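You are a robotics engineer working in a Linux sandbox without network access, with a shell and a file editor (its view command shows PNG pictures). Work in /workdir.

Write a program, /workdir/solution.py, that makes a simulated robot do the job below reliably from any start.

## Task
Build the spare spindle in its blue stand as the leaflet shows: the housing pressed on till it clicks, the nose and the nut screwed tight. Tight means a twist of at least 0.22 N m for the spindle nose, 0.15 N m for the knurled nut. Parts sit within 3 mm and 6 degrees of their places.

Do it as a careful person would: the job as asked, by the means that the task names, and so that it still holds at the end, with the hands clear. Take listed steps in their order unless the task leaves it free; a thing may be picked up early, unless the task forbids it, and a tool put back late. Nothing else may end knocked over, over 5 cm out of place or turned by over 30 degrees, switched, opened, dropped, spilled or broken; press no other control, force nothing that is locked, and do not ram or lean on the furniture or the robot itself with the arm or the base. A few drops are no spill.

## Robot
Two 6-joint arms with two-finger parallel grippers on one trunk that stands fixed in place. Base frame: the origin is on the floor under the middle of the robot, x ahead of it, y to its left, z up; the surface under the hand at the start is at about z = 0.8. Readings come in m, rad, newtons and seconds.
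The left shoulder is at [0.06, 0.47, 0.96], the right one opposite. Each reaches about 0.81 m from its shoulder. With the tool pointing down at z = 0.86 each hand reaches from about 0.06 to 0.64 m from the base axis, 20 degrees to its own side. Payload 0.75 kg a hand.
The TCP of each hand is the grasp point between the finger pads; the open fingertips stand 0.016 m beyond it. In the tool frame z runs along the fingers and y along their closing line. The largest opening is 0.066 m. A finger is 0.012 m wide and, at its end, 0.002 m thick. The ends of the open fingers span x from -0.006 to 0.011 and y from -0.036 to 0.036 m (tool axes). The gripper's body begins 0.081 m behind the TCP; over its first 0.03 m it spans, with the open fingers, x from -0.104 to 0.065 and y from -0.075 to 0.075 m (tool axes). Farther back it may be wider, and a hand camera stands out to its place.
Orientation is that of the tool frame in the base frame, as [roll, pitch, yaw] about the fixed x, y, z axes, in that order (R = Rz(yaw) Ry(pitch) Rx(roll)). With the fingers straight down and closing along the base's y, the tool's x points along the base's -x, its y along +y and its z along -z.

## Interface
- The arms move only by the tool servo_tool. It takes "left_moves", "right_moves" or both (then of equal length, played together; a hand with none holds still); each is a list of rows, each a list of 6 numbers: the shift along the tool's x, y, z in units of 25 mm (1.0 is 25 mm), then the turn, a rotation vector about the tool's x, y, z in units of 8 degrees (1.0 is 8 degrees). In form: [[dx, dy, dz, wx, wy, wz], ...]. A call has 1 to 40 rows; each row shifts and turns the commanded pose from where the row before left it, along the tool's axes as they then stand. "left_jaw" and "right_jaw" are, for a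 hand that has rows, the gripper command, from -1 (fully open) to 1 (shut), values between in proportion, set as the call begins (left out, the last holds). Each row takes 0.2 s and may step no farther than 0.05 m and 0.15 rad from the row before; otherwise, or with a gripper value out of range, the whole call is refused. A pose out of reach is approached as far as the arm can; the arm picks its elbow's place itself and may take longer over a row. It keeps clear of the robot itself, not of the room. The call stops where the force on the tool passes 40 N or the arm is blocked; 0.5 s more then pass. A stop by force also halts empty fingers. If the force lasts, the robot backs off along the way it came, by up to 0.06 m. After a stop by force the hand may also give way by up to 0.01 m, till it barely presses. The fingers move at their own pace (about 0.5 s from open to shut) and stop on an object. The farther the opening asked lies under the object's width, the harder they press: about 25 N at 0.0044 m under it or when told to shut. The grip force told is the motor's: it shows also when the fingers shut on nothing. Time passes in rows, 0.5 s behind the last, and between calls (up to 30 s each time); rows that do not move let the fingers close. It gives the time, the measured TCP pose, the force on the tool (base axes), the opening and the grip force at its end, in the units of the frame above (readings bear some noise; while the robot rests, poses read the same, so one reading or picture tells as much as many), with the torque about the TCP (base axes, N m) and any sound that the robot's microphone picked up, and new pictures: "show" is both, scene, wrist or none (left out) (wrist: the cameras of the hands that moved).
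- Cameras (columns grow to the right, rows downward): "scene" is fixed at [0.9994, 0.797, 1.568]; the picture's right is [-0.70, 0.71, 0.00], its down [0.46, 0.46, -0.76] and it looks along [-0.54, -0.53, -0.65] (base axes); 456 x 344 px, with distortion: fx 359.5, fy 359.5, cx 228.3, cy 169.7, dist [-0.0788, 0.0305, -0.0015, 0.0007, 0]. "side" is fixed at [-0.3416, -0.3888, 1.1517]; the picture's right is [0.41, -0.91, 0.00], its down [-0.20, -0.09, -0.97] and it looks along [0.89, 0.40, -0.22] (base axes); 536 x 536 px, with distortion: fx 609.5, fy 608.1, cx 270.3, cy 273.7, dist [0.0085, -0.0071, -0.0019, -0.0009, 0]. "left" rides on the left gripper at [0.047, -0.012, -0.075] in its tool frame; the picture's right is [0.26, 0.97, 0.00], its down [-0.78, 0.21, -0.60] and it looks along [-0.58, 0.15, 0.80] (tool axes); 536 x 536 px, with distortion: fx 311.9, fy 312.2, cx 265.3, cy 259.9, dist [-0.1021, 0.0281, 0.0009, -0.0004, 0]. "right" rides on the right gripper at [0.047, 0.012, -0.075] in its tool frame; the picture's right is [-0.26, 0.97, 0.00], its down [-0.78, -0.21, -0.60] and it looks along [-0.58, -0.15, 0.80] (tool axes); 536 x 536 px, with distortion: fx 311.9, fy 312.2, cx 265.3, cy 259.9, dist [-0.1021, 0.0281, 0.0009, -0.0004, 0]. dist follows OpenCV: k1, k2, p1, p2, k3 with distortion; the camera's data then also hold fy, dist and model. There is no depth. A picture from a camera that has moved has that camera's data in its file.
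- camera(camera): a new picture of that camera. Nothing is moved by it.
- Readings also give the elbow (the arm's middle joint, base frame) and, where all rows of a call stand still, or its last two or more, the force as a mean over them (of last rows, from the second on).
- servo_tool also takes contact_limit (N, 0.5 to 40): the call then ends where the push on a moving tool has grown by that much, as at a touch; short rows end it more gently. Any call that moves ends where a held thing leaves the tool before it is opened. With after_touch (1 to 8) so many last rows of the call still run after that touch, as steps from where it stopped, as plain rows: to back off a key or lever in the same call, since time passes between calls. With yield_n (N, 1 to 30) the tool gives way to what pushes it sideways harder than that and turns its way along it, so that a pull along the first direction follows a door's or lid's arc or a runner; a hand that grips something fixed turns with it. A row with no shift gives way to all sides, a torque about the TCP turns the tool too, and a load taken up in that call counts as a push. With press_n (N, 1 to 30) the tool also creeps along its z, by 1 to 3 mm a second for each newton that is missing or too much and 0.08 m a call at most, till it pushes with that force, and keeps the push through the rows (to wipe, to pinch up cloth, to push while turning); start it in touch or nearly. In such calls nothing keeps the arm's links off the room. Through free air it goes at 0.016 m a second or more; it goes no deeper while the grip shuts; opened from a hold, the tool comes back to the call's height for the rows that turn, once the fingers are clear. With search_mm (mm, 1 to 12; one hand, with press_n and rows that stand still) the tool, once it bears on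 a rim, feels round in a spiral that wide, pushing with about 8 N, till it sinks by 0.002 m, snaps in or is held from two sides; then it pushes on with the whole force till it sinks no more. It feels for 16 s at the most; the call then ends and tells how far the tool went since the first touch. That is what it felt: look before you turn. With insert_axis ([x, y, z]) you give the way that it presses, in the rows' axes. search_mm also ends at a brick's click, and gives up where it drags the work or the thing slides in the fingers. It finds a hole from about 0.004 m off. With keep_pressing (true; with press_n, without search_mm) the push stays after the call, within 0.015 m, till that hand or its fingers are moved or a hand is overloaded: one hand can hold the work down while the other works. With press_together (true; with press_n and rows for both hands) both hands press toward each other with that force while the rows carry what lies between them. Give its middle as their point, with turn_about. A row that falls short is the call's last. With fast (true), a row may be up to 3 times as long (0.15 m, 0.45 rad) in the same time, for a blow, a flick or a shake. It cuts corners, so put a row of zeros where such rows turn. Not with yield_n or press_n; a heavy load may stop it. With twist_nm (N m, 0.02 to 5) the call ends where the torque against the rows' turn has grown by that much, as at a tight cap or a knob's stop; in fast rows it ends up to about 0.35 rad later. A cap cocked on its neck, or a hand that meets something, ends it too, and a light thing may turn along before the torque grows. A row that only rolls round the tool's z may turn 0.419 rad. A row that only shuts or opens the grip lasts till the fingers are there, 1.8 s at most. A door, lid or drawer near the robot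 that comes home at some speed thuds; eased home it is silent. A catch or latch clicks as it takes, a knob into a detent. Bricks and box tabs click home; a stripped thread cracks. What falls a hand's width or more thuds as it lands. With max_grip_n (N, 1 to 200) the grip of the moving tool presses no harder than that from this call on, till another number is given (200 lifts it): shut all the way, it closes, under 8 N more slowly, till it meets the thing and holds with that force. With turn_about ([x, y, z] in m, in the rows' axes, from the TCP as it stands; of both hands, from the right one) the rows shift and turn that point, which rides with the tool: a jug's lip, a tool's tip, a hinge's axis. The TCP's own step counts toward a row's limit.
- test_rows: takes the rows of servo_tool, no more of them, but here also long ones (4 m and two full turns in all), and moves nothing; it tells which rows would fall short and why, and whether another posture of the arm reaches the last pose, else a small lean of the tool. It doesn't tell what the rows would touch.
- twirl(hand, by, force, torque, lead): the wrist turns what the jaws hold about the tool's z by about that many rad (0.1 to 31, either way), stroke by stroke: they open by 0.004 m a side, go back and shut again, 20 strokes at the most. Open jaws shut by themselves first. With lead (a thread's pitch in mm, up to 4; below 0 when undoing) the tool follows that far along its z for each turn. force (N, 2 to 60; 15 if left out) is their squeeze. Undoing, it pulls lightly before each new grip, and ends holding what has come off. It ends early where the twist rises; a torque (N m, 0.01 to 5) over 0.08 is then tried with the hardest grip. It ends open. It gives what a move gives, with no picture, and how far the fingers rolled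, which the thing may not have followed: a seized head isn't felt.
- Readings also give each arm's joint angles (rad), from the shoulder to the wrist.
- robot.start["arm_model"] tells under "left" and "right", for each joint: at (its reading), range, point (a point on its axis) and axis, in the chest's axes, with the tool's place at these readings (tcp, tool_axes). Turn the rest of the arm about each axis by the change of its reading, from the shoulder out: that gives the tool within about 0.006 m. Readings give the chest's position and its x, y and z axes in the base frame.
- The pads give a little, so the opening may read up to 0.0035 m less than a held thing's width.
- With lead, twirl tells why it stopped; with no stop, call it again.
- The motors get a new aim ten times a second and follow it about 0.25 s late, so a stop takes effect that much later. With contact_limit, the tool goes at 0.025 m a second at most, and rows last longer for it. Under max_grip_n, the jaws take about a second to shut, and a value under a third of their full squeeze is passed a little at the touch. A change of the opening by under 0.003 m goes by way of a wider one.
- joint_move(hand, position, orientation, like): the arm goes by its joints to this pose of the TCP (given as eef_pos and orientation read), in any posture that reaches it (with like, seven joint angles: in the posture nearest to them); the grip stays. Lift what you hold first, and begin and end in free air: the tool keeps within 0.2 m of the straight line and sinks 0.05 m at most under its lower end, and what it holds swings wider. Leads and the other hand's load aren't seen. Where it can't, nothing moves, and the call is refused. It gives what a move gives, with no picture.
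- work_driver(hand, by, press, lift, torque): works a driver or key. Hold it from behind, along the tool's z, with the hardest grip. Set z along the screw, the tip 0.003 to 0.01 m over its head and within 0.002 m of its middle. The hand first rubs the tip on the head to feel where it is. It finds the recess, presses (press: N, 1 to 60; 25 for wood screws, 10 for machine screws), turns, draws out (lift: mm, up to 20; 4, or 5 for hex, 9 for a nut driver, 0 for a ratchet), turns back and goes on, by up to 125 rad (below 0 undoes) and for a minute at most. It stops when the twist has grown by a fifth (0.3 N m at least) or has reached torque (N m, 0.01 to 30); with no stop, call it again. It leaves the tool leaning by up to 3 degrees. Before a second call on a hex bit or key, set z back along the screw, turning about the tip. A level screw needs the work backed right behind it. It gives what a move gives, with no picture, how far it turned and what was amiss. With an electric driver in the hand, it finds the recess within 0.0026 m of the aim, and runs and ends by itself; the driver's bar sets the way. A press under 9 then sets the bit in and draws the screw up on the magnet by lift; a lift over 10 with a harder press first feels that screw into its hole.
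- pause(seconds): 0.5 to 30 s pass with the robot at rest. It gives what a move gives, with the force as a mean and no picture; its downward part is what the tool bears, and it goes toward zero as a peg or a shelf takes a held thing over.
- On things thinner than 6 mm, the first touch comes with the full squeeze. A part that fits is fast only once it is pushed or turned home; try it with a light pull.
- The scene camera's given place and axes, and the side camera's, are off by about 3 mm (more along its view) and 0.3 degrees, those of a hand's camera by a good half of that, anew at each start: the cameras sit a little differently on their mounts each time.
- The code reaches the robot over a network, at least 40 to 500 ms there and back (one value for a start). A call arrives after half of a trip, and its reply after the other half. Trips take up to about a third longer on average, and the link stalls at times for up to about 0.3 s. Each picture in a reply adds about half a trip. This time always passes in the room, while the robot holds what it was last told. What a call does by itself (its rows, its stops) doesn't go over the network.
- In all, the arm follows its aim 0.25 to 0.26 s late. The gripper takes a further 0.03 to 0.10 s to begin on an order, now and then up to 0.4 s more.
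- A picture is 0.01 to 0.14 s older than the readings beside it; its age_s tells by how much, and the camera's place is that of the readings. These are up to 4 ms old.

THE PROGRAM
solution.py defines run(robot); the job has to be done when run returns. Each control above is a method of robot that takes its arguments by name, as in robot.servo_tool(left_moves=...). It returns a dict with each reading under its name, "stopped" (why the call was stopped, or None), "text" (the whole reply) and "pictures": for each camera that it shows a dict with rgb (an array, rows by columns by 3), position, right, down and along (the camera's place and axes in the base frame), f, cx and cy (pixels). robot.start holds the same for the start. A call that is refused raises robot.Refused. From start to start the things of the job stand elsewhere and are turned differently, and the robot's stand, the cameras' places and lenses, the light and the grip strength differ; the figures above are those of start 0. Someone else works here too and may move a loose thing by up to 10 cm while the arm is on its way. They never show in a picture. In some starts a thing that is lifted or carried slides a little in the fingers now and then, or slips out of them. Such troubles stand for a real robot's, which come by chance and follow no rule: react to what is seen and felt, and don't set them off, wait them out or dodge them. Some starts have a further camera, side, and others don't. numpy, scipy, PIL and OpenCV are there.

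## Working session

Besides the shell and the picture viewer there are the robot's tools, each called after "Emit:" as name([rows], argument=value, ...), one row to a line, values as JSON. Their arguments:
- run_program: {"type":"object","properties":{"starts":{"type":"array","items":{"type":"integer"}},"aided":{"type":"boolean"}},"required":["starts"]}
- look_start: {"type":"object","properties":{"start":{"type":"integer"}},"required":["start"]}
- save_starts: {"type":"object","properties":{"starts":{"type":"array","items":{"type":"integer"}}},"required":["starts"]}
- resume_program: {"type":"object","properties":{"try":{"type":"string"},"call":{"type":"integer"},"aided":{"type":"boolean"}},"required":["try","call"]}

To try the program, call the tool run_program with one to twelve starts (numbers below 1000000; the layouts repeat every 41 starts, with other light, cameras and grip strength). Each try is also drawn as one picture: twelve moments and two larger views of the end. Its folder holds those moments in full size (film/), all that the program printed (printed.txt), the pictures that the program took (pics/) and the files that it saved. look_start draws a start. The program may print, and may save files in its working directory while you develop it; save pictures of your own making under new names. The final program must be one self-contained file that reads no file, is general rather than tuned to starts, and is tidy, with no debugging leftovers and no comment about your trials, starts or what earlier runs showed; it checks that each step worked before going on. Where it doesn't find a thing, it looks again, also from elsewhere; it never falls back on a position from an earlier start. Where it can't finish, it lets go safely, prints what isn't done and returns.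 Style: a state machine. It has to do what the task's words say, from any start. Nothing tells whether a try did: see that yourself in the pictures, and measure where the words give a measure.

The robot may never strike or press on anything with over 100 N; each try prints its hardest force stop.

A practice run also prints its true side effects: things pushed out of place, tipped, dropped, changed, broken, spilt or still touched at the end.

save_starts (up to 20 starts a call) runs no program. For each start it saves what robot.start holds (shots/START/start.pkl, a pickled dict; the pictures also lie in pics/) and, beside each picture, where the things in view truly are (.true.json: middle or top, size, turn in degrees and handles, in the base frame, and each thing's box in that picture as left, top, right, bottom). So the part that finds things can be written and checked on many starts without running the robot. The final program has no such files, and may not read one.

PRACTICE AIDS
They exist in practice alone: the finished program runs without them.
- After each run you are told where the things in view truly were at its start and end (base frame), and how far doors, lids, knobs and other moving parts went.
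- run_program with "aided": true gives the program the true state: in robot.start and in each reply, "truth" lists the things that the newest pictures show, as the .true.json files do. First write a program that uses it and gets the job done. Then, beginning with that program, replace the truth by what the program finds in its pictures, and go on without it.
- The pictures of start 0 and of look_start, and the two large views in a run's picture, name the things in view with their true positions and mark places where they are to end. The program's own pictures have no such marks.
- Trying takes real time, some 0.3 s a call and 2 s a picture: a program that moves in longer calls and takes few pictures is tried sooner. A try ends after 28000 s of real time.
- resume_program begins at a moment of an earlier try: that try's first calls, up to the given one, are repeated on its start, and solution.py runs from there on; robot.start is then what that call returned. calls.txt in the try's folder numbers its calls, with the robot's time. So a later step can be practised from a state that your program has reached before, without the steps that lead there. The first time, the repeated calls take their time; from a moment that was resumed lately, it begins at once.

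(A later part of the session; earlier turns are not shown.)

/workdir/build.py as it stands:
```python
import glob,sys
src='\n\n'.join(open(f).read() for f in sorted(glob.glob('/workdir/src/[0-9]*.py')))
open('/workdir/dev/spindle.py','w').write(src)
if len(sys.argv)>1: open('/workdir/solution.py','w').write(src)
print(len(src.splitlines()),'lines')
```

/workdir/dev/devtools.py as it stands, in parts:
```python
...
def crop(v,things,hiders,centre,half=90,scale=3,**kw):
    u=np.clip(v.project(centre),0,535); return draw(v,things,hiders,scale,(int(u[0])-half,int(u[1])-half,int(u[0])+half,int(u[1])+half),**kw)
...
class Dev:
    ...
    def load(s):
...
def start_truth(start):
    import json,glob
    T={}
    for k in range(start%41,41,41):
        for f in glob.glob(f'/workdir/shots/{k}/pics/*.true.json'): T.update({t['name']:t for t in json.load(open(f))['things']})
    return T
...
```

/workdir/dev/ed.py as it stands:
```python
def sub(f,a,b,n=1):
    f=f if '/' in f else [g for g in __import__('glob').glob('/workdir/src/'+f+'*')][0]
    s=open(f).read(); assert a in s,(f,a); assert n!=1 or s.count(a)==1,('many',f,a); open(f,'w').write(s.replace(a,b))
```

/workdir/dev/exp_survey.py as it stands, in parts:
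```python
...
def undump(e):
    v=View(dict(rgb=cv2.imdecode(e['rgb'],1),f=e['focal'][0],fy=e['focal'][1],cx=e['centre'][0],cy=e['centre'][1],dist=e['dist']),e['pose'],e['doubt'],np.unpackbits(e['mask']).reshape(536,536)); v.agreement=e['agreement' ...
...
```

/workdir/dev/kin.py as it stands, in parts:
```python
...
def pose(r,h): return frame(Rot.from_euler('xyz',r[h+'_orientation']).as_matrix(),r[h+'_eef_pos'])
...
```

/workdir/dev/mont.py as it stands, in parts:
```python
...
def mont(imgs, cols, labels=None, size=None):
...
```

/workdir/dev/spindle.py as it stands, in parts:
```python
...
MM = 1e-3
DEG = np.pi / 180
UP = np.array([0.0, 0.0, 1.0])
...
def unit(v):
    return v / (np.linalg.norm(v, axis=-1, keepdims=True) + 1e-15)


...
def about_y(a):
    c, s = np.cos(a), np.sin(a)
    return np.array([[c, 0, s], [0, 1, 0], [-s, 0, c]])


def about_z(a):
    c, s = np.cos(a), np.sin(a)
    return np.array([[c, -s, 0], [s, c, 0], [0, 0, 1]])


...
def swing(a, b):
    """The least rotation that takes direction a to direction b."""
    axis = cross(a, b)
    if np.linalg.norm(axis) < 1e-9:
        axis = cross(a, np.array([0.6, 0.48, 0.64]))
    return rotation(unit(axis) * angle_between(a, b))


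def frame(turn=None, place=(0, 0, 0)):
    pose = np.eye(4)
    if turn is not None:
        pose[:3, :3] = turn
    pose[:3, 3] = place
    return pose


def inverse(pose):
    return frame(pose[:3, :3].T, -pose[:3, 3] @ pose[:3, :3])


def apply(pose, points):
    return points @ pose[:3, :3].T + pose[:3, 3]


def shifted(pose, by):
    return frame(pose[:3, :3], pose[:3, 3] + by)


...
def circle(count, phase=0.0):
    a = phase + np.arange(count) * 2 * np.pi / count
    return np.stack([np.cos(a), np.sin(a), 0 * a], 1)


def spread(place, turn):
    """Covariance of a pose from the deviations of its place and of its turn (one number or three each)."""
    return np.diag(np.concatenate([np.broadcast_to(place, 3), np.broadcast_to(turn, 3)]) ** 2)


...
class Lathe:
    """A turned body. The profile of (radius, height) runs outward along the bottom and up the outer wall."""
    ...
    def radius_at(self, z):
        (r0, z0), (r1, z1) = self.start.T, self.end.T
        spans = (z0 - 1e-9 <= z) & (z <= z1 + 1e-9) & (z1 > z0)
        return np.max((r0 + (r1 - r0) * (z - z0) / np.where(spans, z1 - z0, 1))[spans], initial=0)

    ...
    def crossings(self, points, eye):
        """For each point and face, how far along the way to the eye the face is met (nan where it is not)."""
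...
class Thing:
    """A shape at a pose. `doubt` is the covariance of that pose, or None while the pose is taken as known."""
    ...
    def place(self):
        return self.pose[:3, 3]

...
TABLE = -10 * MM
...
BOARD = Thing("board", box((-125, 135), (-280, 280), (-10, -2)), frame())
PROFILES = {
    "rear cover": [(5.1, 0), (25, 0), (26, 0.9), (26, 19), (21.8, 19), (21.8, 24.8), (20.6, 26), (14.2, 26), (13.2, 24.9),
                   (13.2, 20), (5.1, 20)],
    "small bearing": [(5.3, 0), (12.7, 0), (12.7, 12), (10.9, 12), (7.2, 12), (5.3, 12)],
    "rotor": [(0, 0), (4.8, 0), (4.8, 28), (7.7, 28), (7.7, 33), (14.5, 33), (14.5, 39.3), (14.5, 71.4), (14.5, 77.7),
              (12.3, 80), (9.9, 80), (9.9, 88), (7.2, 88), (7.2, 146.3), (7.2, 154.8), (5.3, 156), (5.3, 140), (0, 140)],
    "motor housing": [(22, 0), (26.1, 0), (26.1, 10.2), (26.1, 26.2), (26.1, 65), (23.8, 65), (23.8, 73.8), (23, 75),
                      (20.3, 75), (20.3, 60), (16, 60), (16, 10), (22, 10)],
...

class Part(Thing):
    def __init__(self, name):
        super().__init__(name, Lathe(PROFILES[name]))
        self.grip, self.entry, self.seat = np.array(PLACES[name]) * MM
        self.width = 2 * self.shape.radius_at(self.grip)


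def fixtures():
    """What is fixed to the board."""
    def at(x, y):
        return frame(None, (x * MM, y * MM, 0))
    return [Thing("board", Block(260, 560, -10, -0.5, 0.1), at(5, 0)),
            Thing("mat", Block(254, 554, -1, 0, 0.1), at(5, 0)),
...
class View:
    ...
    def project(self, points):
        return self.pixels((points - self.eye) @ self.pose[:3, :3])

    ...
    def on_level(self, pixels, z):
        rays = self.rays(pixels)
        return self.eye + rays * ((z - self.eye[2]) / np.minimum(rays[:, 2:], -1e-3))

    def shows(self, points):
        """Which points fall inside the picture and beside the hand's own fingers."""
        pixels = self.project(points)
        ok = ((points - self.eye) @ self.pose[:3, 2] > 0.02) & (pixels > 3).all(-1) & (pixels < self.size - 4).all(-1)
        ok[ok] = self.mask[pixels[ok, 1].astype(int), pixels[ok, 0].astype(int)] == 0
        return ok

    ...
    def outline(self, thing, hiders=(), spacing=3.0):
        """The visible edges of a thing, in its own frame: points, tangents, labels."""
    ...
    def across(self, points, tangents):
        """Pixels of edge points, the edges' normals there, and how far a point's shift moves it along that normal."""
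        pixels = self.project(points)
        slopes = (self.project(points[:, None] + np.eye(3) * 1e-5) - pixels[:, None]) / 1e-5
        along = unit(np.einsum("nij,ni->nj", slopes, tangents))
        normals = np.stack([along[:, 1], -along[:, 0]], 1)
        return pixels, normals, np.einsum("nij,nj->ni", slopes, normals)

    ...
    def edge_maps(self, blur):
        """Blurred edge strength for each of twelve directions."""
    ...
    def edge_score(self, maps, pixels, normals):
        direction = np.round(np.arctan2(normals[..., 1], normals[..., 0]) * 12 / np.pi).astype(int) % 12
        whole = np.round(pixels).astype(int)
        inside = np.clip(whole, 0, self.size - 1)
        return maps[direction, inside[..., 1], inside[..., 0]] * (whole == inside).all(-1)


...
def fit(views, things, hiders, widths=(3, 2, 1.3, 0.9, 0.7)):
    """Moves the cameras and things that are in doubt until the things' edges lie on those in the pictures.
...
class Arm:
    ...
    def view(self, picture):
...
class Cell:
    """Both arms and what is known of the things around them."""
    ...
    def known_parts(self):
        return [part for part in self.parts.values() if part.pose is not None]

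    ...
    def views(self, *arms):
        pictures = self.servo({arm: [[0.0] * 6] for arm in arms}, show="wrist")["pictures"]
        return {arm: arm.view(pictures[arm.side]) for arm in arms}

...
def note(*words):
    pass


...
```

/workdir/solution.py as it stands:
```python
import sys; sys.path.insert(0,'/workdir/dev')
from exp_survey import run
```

View /workdir/v/a.png

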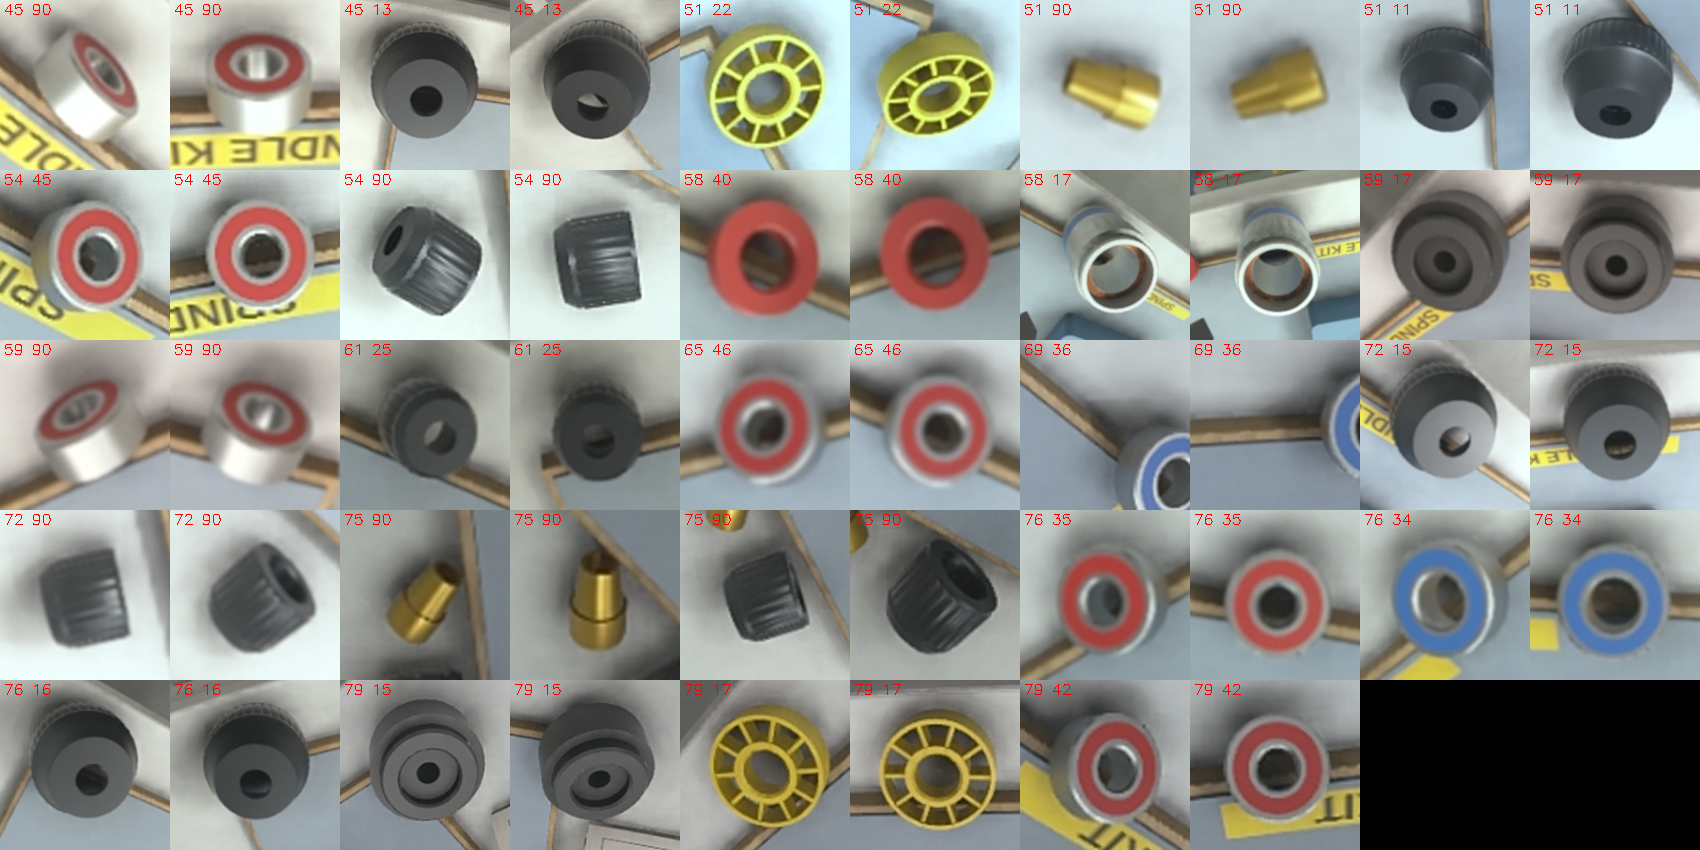

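```bash
cd /workdir; cat > src/66_spotting.py <<'E'
# ---------------------------------------------------------------- finding the parts

def ramp(value, low, high):
    return np.clip((value - low) / (high - low), 0, 1)


class Colours:
    """Where a view shows each of the parts' colours, and where it shows the bare bench or things not yet known."""

    def __init__(self, view, known):
        self.view = view
        self.open = (view.mask == 0).astype(np.uint8)
        for points in [apply(thing.pose, thing.shape.cloud) for thing in known]:
            points = points[(points - view.eye) @ view.pose[:3, 2] > 0.02]
            if len(points):
                cv2.fillConvexPoly(self.open, cv2.convexHull(np.round(view.project(points)).astype(np.int32)), 0)
        coarse = np.stack(np.meshgrid(*(np.arange(2, size, 4) for size in view.size)), -1)
        x, y, _ = view.on_level(coarse, TABLE).T.reshape(3, *coarse.shape[:2])
        self.open *= cv2.resize((x > TABLE_EDGE).astype(np.uint8), view.size)
        self.open = cv2.erode(self.open, np.ones((5, 5), np.uint8)).astype(np.float32)
        mat = (abs(x - 0.005) < 0.12) & (abs(y) < 0.27) & (self.open[2::4, 2::4] > 0)
        samples = view.smooth[2::4, 2::4]
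        r, g, b = np.moveaxis((view.smooth + 4) / np.median(samples[mat] if mat.sum() > 100 else samples, (0, 1)[:2 - (mat.sum() > 100)]), -1, 0) * MAT_COLOUR[:, None, None]
        light = (r + g + b) / 3
        self.maps = {"red": ramp(1 - np.maximum(g, b) / r, 0.25, 0.42) * ramp((g - b) / r, 0.2, 0.1),
                     "yellow": ramp(1 - b / g, 0.33, 0.5) * ramp(g / r, 0.62, 0.72),
                     "blue": ramp(1 - r / b, 0.34, 0.48) * ramp(light, 0.25, 0.4),
                     "dark": ramp(light, 0.9, 0.7) * ramp(abs(b - r) / (light + 0.4), 0.17, 0.11)}

    def at(self, pixels, colour):
        """How open the picture is at these pixels, and how much of the colour it shows there."""
        whole = np.round(pixels).astype(int)
        x, y = np.moveaxis(np.clip(whole, 0, self.view.size - 1), -1, 0)
        weight = self.open[y, x] * (x == whole[..., 0]) * (y == whole[..., 1])
        return weight, weight * self.maps[colour][y, x]
E
python - <<'E'
import sys; sys.path.insert(0,'dev')
from ed import sub
sub('30','TABLE = -10 * MM\n','TABLE, TABLE_EDGE = -10 * MM, -168 * MM\nMAT_COLOUR = np.array([0.88, 1.0, 1.14])\n')
E
python build.py; cat > dev/t41.py <<'E'
import sys; sys.path.insert(0,'/workdir/dev')
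from exp_survey import *
ims=[]
known=fixtures()[2:]+[Thing('r',Lathe(PROFILES['rotor']),frame(None,(0.08,0.225,0.002)))]
for s,k in ((54,0),(72,9),(65,3),(51,0),(51,8),(75,0),(75,8),(59,3),(61,8),(79,0)):
    V=[undump(e) for e in pickle.load(open(f'/workdir/runs/039_start{s}/views.pkl','rb'))]; v=V[k]
    C=Colours(v,known); m=C.maps
    im=np.dstack([m['blue']+m['dark']*.7,m['yellow']+m['dark']*.7,m['red']+m['yellow']+m['dark']*.7]); im=im*C.open[...,None]+(1-C.open[...,None])*np.array([0,0.25,0])
    ims+=[v.rgb[:400,:,::-1],(np.clip(im,0,1)*255).astype(np.uint8)[:400]]
cv2.imwrite('v/a.png',mont(ims,4,size=(450,336)))
E
rm -f v/a.png; python dev/t41.py
```

```text
1331 lines
```

View /workdir/v/a.png

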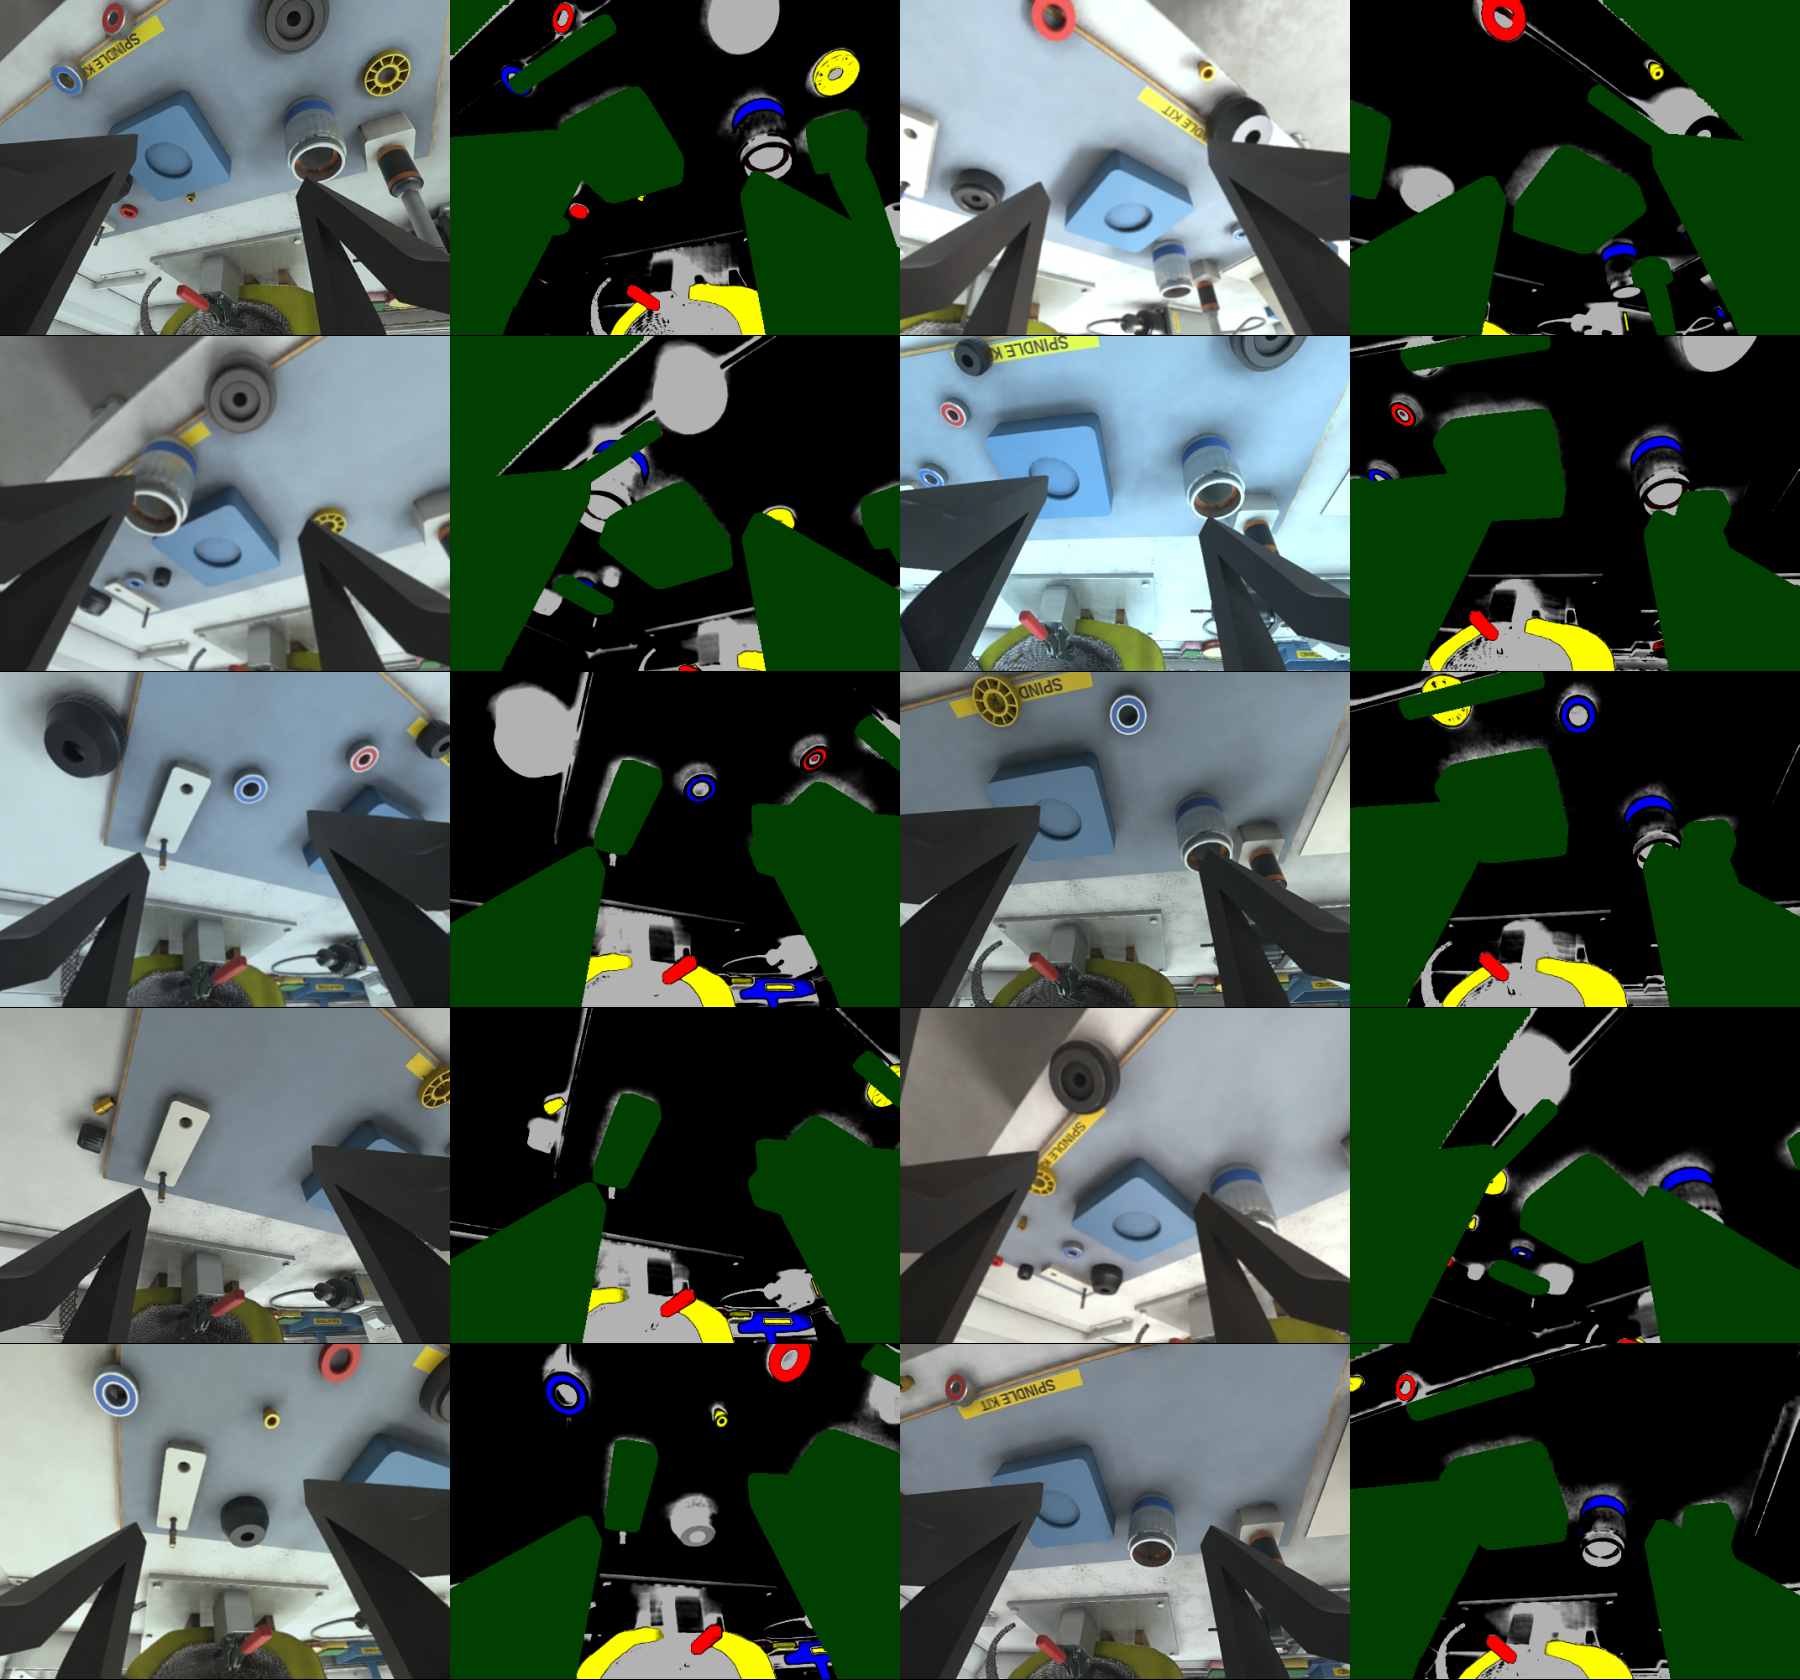

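```bash
cd /workdir; cat > src/66_spotting.py <<'E'
# ---------------------------------------------------------------- finding the parts

def ramp(value, low, high):
    return np.clip((value - low) / (high - low), 0, 1)


class Colours:
    """Where a view shows each of the parts' colours, apart from the things that are known."""

    def __init__(self, view, known, label):
        self.view, self.edges = view, view.edge_maps(1.2)
        coarse = np.stack(np.meshgrid(*(np.arange(2, size, 4) for size in view.size)), -1)
        x, y, _ = view.on_level(coarse, TABLE).T.reshape(3, *coarse.shape[:2])
        self.open = cv2.resize((x > TABLE_EDGE).astype(np.float32), view.size) * (view.mask == 0) * self.beside(known)
        self.unlabelled = self.beside([label])
        samples = view.smooth[2::4, 2::4].reshape(-1, 3)
        on_mat = (over_board(x, y, -8 * MM) & (self.open[2::4, 2::4] > 0)).ravel()
        mat = np.median(samples[on_mat], 0) if on_mat.sum() > 100 else np.median(samples, 0) * 0.75 * MAT_COLOUR
        r, g, b = np.moveaxis((view.smooth + 4) / mat * MAT_COLOUR, -1, 0).astype(np.float32)
        light = (r + g + b) / 3
        self.maps = {"red": ramp(1 - np.maximum(g, b) / r, 0.25, 0.42) * ramp((g - b) / r, 0.2, 0.1),
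                     "yellow": ramp(1 - b / g, 0.33, 0.5) * ramp(g / r, 0.62, 0.72),
                     "blue": ramp(1 - r / b, 0.34, 0.48) * ramp(light, 0.25, 0.4),
                     "dark": ramp(light, 0.88, 0.62) * ramp(abs(b - r) / (light + 0.4), 0.17, 0.11)}

    def beside(self, things):
        view, free = self.view, np.ones(self.view.mask.shape, np.uint8)
        for points in [apply(thing.pose, thing.shape.cloud) for thing in things]:
            points = points[(points - view.eye) @ view.pose[:3, 2] > 0.02]
            if len(points):
                cv2.fillConvexPoly(free, cv2.convexHull(np.round(view.project(points)).astype(np.int32)), 0)
        return cv2.erode(free, np.ones((5, 5), np.uint8))

    def at(self, pixels, colour):
        """How open the picture is at these pixels, and how much of the colour it shows there."""
        whole = np.round(pixels).astype(int)
        x, y = np.moveaxis(np.clip(whole, 0, self.view.size - 1), -1, 0)
        weight = self.open[y, x] * (x == whole[..., 0]) * (y == whole[..., 1])
        if colour == "yellow":
            weight = weight * self.unlabelled[y, x]
        return weight, weight * self.maps[colour][y, x]

    def likeness(self, part, pose, shifts):
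        """How well colours and edges match the part at each shift from a pose, and how much of it is in sight."""
        view, shape, back = self.view, part.shape, inverse(pose)
        middle, eye = apply(pose, shape.middle), apply(back, view.eye)
        sight = swing(UP, unit(middle - view.eye))
        grid = np.mgrid[-1.15:1.15:22j, -1.15:1.15:22j].reshape(2, -1).T
        points = middle + grid[np.hypot(*grid.T) < 1.2] * shape.reach @ sight[:, :2].T
        met = np.nan_to_num(shape.crossings(apply(back, 2 * points - view.eye), eye))
        painted = (met.max(1) > 0) & np.isin(met.argmax(1), part.painted)
        moves = (view.project(middle + shifts) - view.project(middle))[:, None]
        weight, colour = self.at(view.project(points) + moves, part.colour)
        both, seen = colour @ painted, weight @ painted
        overlap = both / (seen + colour.sum(1) - both + 2)
        rim, tangents, _ = view.outline(Thing(part.name, shape, pose), (), 3.5)
        pixels, normals, _ = view.across(apply(pose, rim), tangents @ pose[:3, :3].T)
        edges = view.edge_score(self.edges, pixels + moves, normals).sum(1) / (len(rim) + 10)
        return overlap + 2 * edges, (seen / (painted.sum() + 2)) ** 2 / (middle - view.eye) .dot(middle - view.eye)


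def seeds(palettes, part):
    """Places where the views agree on a patch of the part's colour and about its size."""
    step = 3 * MM
    x, y = np.meshgrid(np.arange(TABLE_EDGE, 0.23, step), np.arange(-0.42, 0.38, step), indexing="ij")
    points = np.stack([x, y, np.where(over_board(x, y, 0), 0, TABLE) + part.paint_level], -1)
    weight = colour = 0
    for palette in palettes:
        offsets = points - palette.view.eye
        near = (offsets @ palette.view.pose[:3, 2] > 0.02) / (offsets ** 2).sum(-1) ** 2
        more_weight, more_colour = palette.at(palette.view.project(points), part.colour)
        weight, colour = weight + near * more_weight, colour + near * more_colour
    share, size = colour / (weight + 10), part.shape.radius / step
    patch = cv2.GaussianBlur(share, (0, 0), 0.7 * size) - cv2.GaussianBlur(share, (0, 0), 1.3 * size)
    peaks = (patch == cv2.dilate(patch, np.ones((int(size) * 2 + 1,) * 2))) & (patch > max(0.02, 0.35 * patch.max()))
    return points[peaks][np.argsort(-patch[peaks])[:4]]


def stances(part, place):
    """The ways that a part can rest near a place: its pose, the shifts from it, and how unlikely each of those is."""
    shape = part.shape
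    span = max(9 * MM, shape.radius * (1 if part.name == "motor housing" else 0.5))
    shifts = np.mgrid[-span:span:11j, -span:span:11j, 0:1].reshape(3, -1).T
    rims = np.vstack([circle(40) * r + UP * z for r, z in shape.start]) - shape.middle
    on_edge = over_board(*place[:2], 2 * shape.radius) and not over_board(*place[:2], -shape.radius)
    ways = [(0, 0), *[(180, 0)] * (part.name not in TWO_FACED), *((90, h) for h in range(0, 360, 30)),
            *itertools.product((12, 18, 26, 35, 45) * bool(on_edge), range(0, 360, 45))]
    for tilt, heading in ways:
        turn = about_z(heading * DEG) @ about_y(tilt * DEG)
        x, y, z = np.moveaxis(rims @ turn.T + (place * (1, 1, 0) + shifts)[:, None], -1, 0)
        by_board, by_table = np.where(over_board(x, y, 0), -z, -1).max(1), TABLE - z.min(1)
        if tilt % 90:
            inner = place + shifts - turn[:, 2] * shape.radius / np.sin(tilt * DEG) * 0.9
            fits = (abs(by_board - by_table) < 3 * MM) & over_board(inner[:, 0], inner[:, 1], 0)
        else:
            fits = (by_board < by_table) | over_board(*(place + shifts).T[:2], 2 * MM)
        if fits.any():
            pose = frame(turn, place * (1, 1, 0) + UP * np.maximum(by_board, by_table)[fits].mean() - turn @ shape.middle)
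            heights = np.maximum(by_board, by_table)[fits]
            yield pose, shifts[fits] + UP * (heights - heights.mean())[:, None], 0.04 * (tilt > 0) + 0.06 * (tilt > 90)


def rate(palettes, part, pose, shifts):
    scores, weights = np.array([palette.likeness(part, pose, shifts) for palette in palettes]).transpose(1, 0, 2)
    return (scores * weights).sum(0) / (weights.sum(0) + 1.5)


def recognise(cell, palettes, part, place):
    """The best pose of a part near a place, with its score."""
    around = place + np.vstack([circle(8) * part.shape.radius * 0.8, UP * 0])
    sights = [(palette.view.shows(around) * palette.at(palette.view.project(around), part.colour)[0]).mean() ** 2
              / np.linalg.norm(palette.view.eye - place) for palette in palettes]
    palettes = [palettes[k] for k in np.argsort(sights)[::-1][:3] if sights[k] > 0.3]
    if not palettes:
        return 0, None
    rough = []
    for pose, shifts, unlikely in stances(part, place):
        scores = rate(palettes, part, pose, shifts)
        rough.append((scores.max() - unlikely, shifted(pose, shifts[scores.argmax()]), unlikely))
    rough.sort(key=lambda option: -option[0])
    views, best = [palette.view for palette in palettes], (0, None)
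    for score, pose, unlikely in rough[:4]:
        if score > max(0.4, 0.7 * rough[0][0]):
            trial = Thing(part.name, part.shape, pose, resting_doubt(pose, 2 * MM, 8 * DEG))
            hiders = [BOARD] + cell.fixtures[3:] + [other for other in cell.known_parts() if other is not part]
            fit(views, [trial], [hiders] * len(views), (2.5, 1.8, 1.2, 0.8))
            best = max(best, (rate(palettes, part, trial.pose, np.zeros((1, 3)))[0] - unlikely, trial.pose), key=lambda b: b[0])
    return best


def resting_doubt(pose, place, turn):
    """What can be in doubt about a part at rest: the bench sets its height and its tilt, unless it leans."""
    if 0.1 < abs(pose[2, 2]) < 0.995:
        return spread(place, turn)
    return spread([place, place, 0.4 * MM], [0.3 * DEG, 0.3 * DEG, turn])


def spot(cell, views, parts):
    """Sets the poses of those parts that the views show."""
    for view in views:
        view.doubt = None
    for group in ([part for part in parts if (part.colour == "dark") == dark] for dark in (False, True)):
        known = cell.fixtures[3:] + cell.known_parts()
        palettes = [Colours(view, known, cell.fixtures[2]) for view in views] if group else []
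        found = [(*recognise(cell, palettes, part, place), part) for part in group for place in seeds(palettes, part)]
        note("found", found)
        for score, pose, part in sorted(found, key=lambda option: -option[0]):
            if score > 0.6 and part.pose is None and all(
                    np.linalg.norm(apply(pose, part.shape.middle) - other.middle) > 0.7 * (part.shape.radius + other.shape.radius)
                    for other in cell.known_parts()):
                part.pose, part.score = pose, score
E
python - <<'E'
import sys; sys.path.insert(0,'dev')
from ed import sub
sub('30','''

class Part(Thing):''','''
# name: colour, the faces of the profile that have it (all, if none are named), and the height at which it shows best
PAINTS = {
    "rear cover": ("dark", (), 14),
    "small bearing": ("red", (3,), 12),
    "rotor": ("dark", (6,), 10),
    "motor housing": ("blue", (2,), 14),
    "cooling fan": ("yellow", (), 7),
    "large bearing": ("blue", (3,), 13),
    "spindle nose": ("dark", (), 17),
    "dust ring": ("red", (), 6),
    "brass collet": ("yellow", (), 9),
    "long trimming burr": ("dark", (), 3),
    "knurled nut": ("dark", (), 11),
}
TWO_FACED = ("small bearing", "cooling fan", "large bearing", "dust ring")


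class Part(Thing):''')
sub('30','''        self.width = 2 * self.shape.radius_at(self.grip)
''','''        self.width = 2 * self.shape.radius_at(self.grip)
        self.colour, faces, level = PAINTS[name]
        self.painted, self.paint_level = faces or range(len(self.shape.start)), level * MM


def over_board(x, y, beyond):
    return (abs(x - 5 * MM) < 130 * MM + beyond) & (abs(y) < 280 * MM + beyond)
''')
E
python build.py; cat > dev/t42.py <<'E'
import sys; sys.path.insert(0,'/workdir/dev')
from exp_survey import *
import glob
class R: pass
def one(s,kinds=('survey',)):
    d=f'/workdir/runs/039_start{s}'; r=R(); r.start=pickle.load(open(f'/workdir/shots/{s%41}/start.pkl','rb')); c=Cell(r); T=start_truth(s); S=np.r_[T['spindle build stand']['centre'][:2],0.81]
    V=[v for v in map(undump,pickle.load(open(d+'/views.pkl','rb'))) if v.info['kind'] in kinds and v.agreement>0.55]
    c.parts['rotor'].pose=frame(None,(0.08,0.225,0.002)); c.parts['long trimming burr'].pose=frame(None,(0.09,-0.22,0))
    F=[]; spindle.note=lambda w,f:F.extend(f); t=time.process_time()
    P=[p for p in c.parts.values() if p.pose is None]; spot(c,V,P); out=[f'{s} views {len(V)} {time.process_time()-t:.0f}s']
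    for p in P:
        m=np.array(T[p.name]['centre'])-S
        wrong=max([sc for sc,po,q in F if q is p and po is not None and np.linalg.norm(apply(po,p.shape.middle)-m)>0.012]+[0])
        if p.pose is None: out.append(f'{p.name[-4:]}:NONE'); continue
        e=np.linalg.norm(p.middle-m)*1e3; dt=tilt(p.pose)-T[p.name]['tilt']
        out.append(f"{p.name[:2]+p.name[-3:]}:{p.score:.1f}/{wrong:.1f}"+(f" !{e:.0f}mm,{tilt(p.pose):.0f}v{T[p.name]['tilt']}" if e>2.5 or abs(dt)>4 else ''))
    return ' '.join(out)
if __name__=='__main__':
    from multiprocessing import Pool
    for l in Pool(2).imap(one,[int(a) for a in sys.argv[1:]] or (45,51,54,58,59,61,65,69,72,75,76,79)): print(l,flush=True)
E
python dev/t42.py
```

```text
1469 lines
45 views 8 24s rever:1.8/1.3 ring:NONE moing:1.7/0.0 cofan:2.0/0.0 laing:1.9/0.5 spose:1.8/1.5 duing:2.1/0.0 brlet:1.3/1.1  nut:NONE
51 views 8 27s rever:1.9/1.2 sming:1.8/1.1 moing:1.7/0.0 cofan:1.9/0.0 laing:1.9/0.5 spose:1.5/1.5 !7mm,0v11 duing:2.1/1.2 brlet:1.2/1.1 knnut:1.7/1.1
54 views 8 27s rever:2.1/1.2 sming:1.8/1.2 moing:1.8/0.0 cofan:2.1/0.0 laing:1.9/0.5 spose:1.8/1.6 duing:1.9/0.0 llet:NONE knnut:1.6/1.1
58 views 7 24s rever:1.7/1.4 !4mm,0v0 ring:NONE sing:NONE cofan:1.7/0.0 laing:1.9/0.6 spose:1.8/1.4 duing:1.9/0.0 brlet:1.3/1.0 knnut:1.9/1.0
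59 views 8 25s rever:1.8/1.3 ring:NONE moing:1.7/0.5 cofan:1.7/0.0 laing:2.0/0.5 spose:1.9/1.5 duing:2.1/0.0 brlet:1.6/1.1 knnut:1.7/1.0
61 views 8 25s rever:1.8/1.4 sming:2.0/1.3 moing:1.8/0.0 cofan:1.8/0.0 laing:1.9/0.5 spose:1.9/1.2 duing:2.2/1.2 brlet:1.4/1.0 knnut:1.3/1.0 !3mm,90v25
65 views 3 12s rever:1.9/1.0 ring:NONE moing:1.6/0.5 cofan:1.7/0.0 ring:NONE spose:0.9/1.5 !23mm,24v12 ring:NONE llet:NONE knnut:1.4/1.1
69 views 4 18s rever:2.0/0.7 ring:NONE moing:1.8/0.0 cofan:1.9/0.0 laing:1.6/0.5 nose:NONE duing:1.4/0.0 llet:NONE knnut:1.0/1.0 !27mm,90v90
72 views 8 31s rever:1.9/1.1 sming:2.0/1.2 moing:1.7/0.0 cofan:1.8/0.0 laing:2.0/0.5 spose:1.7/1.3 duing:2.1/1.2 brlet:1.5/1.0 knnut:1.8/1.1
75 views 8 29s rever:1.9/1.3 sming:1.9/1.1 moing:1.8/0.0 cofan:1.6/0.8 laing:2.1/0.5 spose:1.8/1.4 duing:1.7/1.1 brlet:1.3/1.1 knnut:1.4/1.1
76 views 8 28s rever:1.9/1.2 sming:1.6/1.3 !3mm,13v35 moing:1.7/0.3 cofan:2.1/0.0 laing:1.7/0.5 spose:1.7/1.3 duing:2.1/1.1 brlet:1.7/1.1 knnut:1.7/1.1
79 views 8 29s rever:1.9/1.2 sming:1.8/1.2 moing:1.7/0.5 cofan:1.9/0.0 laing:2.1/0.5 spose:1.9/1.6 duing:2.1/1.0 brlet:1.6/1.0 knnut:1.7/1.3
```

```bash
cd /workdir; cat > dev/t43.py <<'E'
import sys; sys.path.insert(0,'/workdir/dev')
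from exp_survey import *
class R: pass
ims=[];lab=[]
for arg in sys.argv[1:]:
    s,n=arg.split(':'); s=int(s); n=[k for k in PROFILES if n in k][0]
    d=f'/workdir/runs/039_start{s}'; r=R(); r.start=pickle.load(open(f'/workdir/shots/{s%41}/start.pkl','rb')); c=Cell(r); T=start_truth(s); S=np.r_[T['spindle build stand']['centre'][:2],0.81]
    V=[v for v in map(undump,pickle.load(open(d+'/views.pkl','rb'))) if v.info['kind']=='survey' and v.agreement>0.55]
    for v in V: v.doubt=None
    c.parts['rotor'].pose=frame(None,(0.08,0.225,0.002)); p=c.parts[n]; m=np.array(T[n]['centre'])-S
    P=[Colours(v,c.fixtures[3:]+c.known_parts(),c.fixtures[2]) for v in V]; sd=seeds(P,p); print(s,n,m*1e3,T[n]['tilt'],'seeds',*((sd-m)[:,:2]*1e3).round(0))
    pl=sd[np.linalg.norm(sd-m,axis=1).argmin()] if len(sd) else m
    if np.linalg.norm(pl-m)>0.03: pl=m
    sc,pose=recognise(c,P,p,pl); print('   ',sc,pose is not None and (pose[:3,2],(apply(pose,p.shape.middle)-m)*1e3))
    Q=sorted([q for q in P if q.view.shows(m[None])[0]],key=lambda q:np.linalg.norm(q.view.eye-m))[:4]
    for k in range(4):
        if k>=len(Q): ims+=[np.zeros((9,9,3),np.uint8)]*2; lab+=['']*2; continue
        q=Q[k]; v=q.view; h=int(p.shape.reach*1.4*312/np.linalg.norm(v.eye-m))+6
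        ims.append(crop(v,[Thing('',p.shape,pose)] if pose is not None else [],[],m,h,4,spacing=2.5)); rgb=v.rgb
        v.rgb=(np.dstack([q.maps[p.colour]*q.open,q.maps[p.colour]*q.open+0.2*(1-q.open),q.maps[p.colour]*q.open])*255).astype(np.uint8); ims.append(crop(v,[],[],m,h,2)); v.rgb=rgb; lab+=[arg,'']
cv2.imwrite('v/a.png',mont(ims,8,lab,size=(200,200)))
E
rm -f v/a.png; python dev/t43.py 45:small 45:nut 51:nose 54:collet 58:small 58:hous 59:small 61:nut 76:small
```

```text
45 small bearing [-138.   -8.    3.] 90 seeds [ 99. -76.]
    0.6964952259074788 (array([-1.  , -0.01,  0.  ]), array([-0.33,  0.42, -0.46]))
45 knurled nut [-151. -201.    1.] 0 seeds [ 34. 462.] [ 31. 435.] [ 22. -51.] [ 31. -81.]
    0 False
51 spindle nose [   8. -307.   13.] 11 seeds [1. 1.] [-119.  502.] [ 37. 460.] [-125.  265.]
    1.5105395791138536 (array([-0.  , -0.01,  1.  ]), array([ 4.17, -2.55, -4.89]))
54 brass collet [ 79. -23.   9.] 0 seeds [-88. 257.] [-64. 245.] [-61. 251.] [-67. 263.]
    0 False
58 small bearing [  9. 112.   6.] 0 seeds [-141. -265.]
    1.2065312094289886 (array([-0., -0.,  1.]), array([-0.28, -0.21, -0.44]))
58 motor housing [-144.  -73.   33.] 17 seeds [ 51. 451.] [ 111. -155.]
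    1.040231210139234 (array([-0.29, -0.  ,  0.96]), array([-0.59,  0.1 ,  0.41]))
59 small bearing [-138.  253.    3.] 90 seeds [  72. -535.]
    0.5828284872531433 (array([-1.  ,  0.03, -0.  ]), array([ 0.52, -6.17, -0.3 ]))
61 knurled nut [-140. -258.    5.] 25 seeds [2. 0.] [197. 111.] [ 20. 222.] [ 89. -21.]
    1.304842250206615 (array([-0.1 , -0.99,  0.  ]), array([ 1.03,  1.07, -2.39]))
76 small bearing [-133.  185.    2.] 35 seeds [ 118. -272.] [ 1. -2.]
    1.5781397660185545 (array([-0.21,  0.1 ,  0.97]), array([-2.58, -0.07,  0.83]))
```

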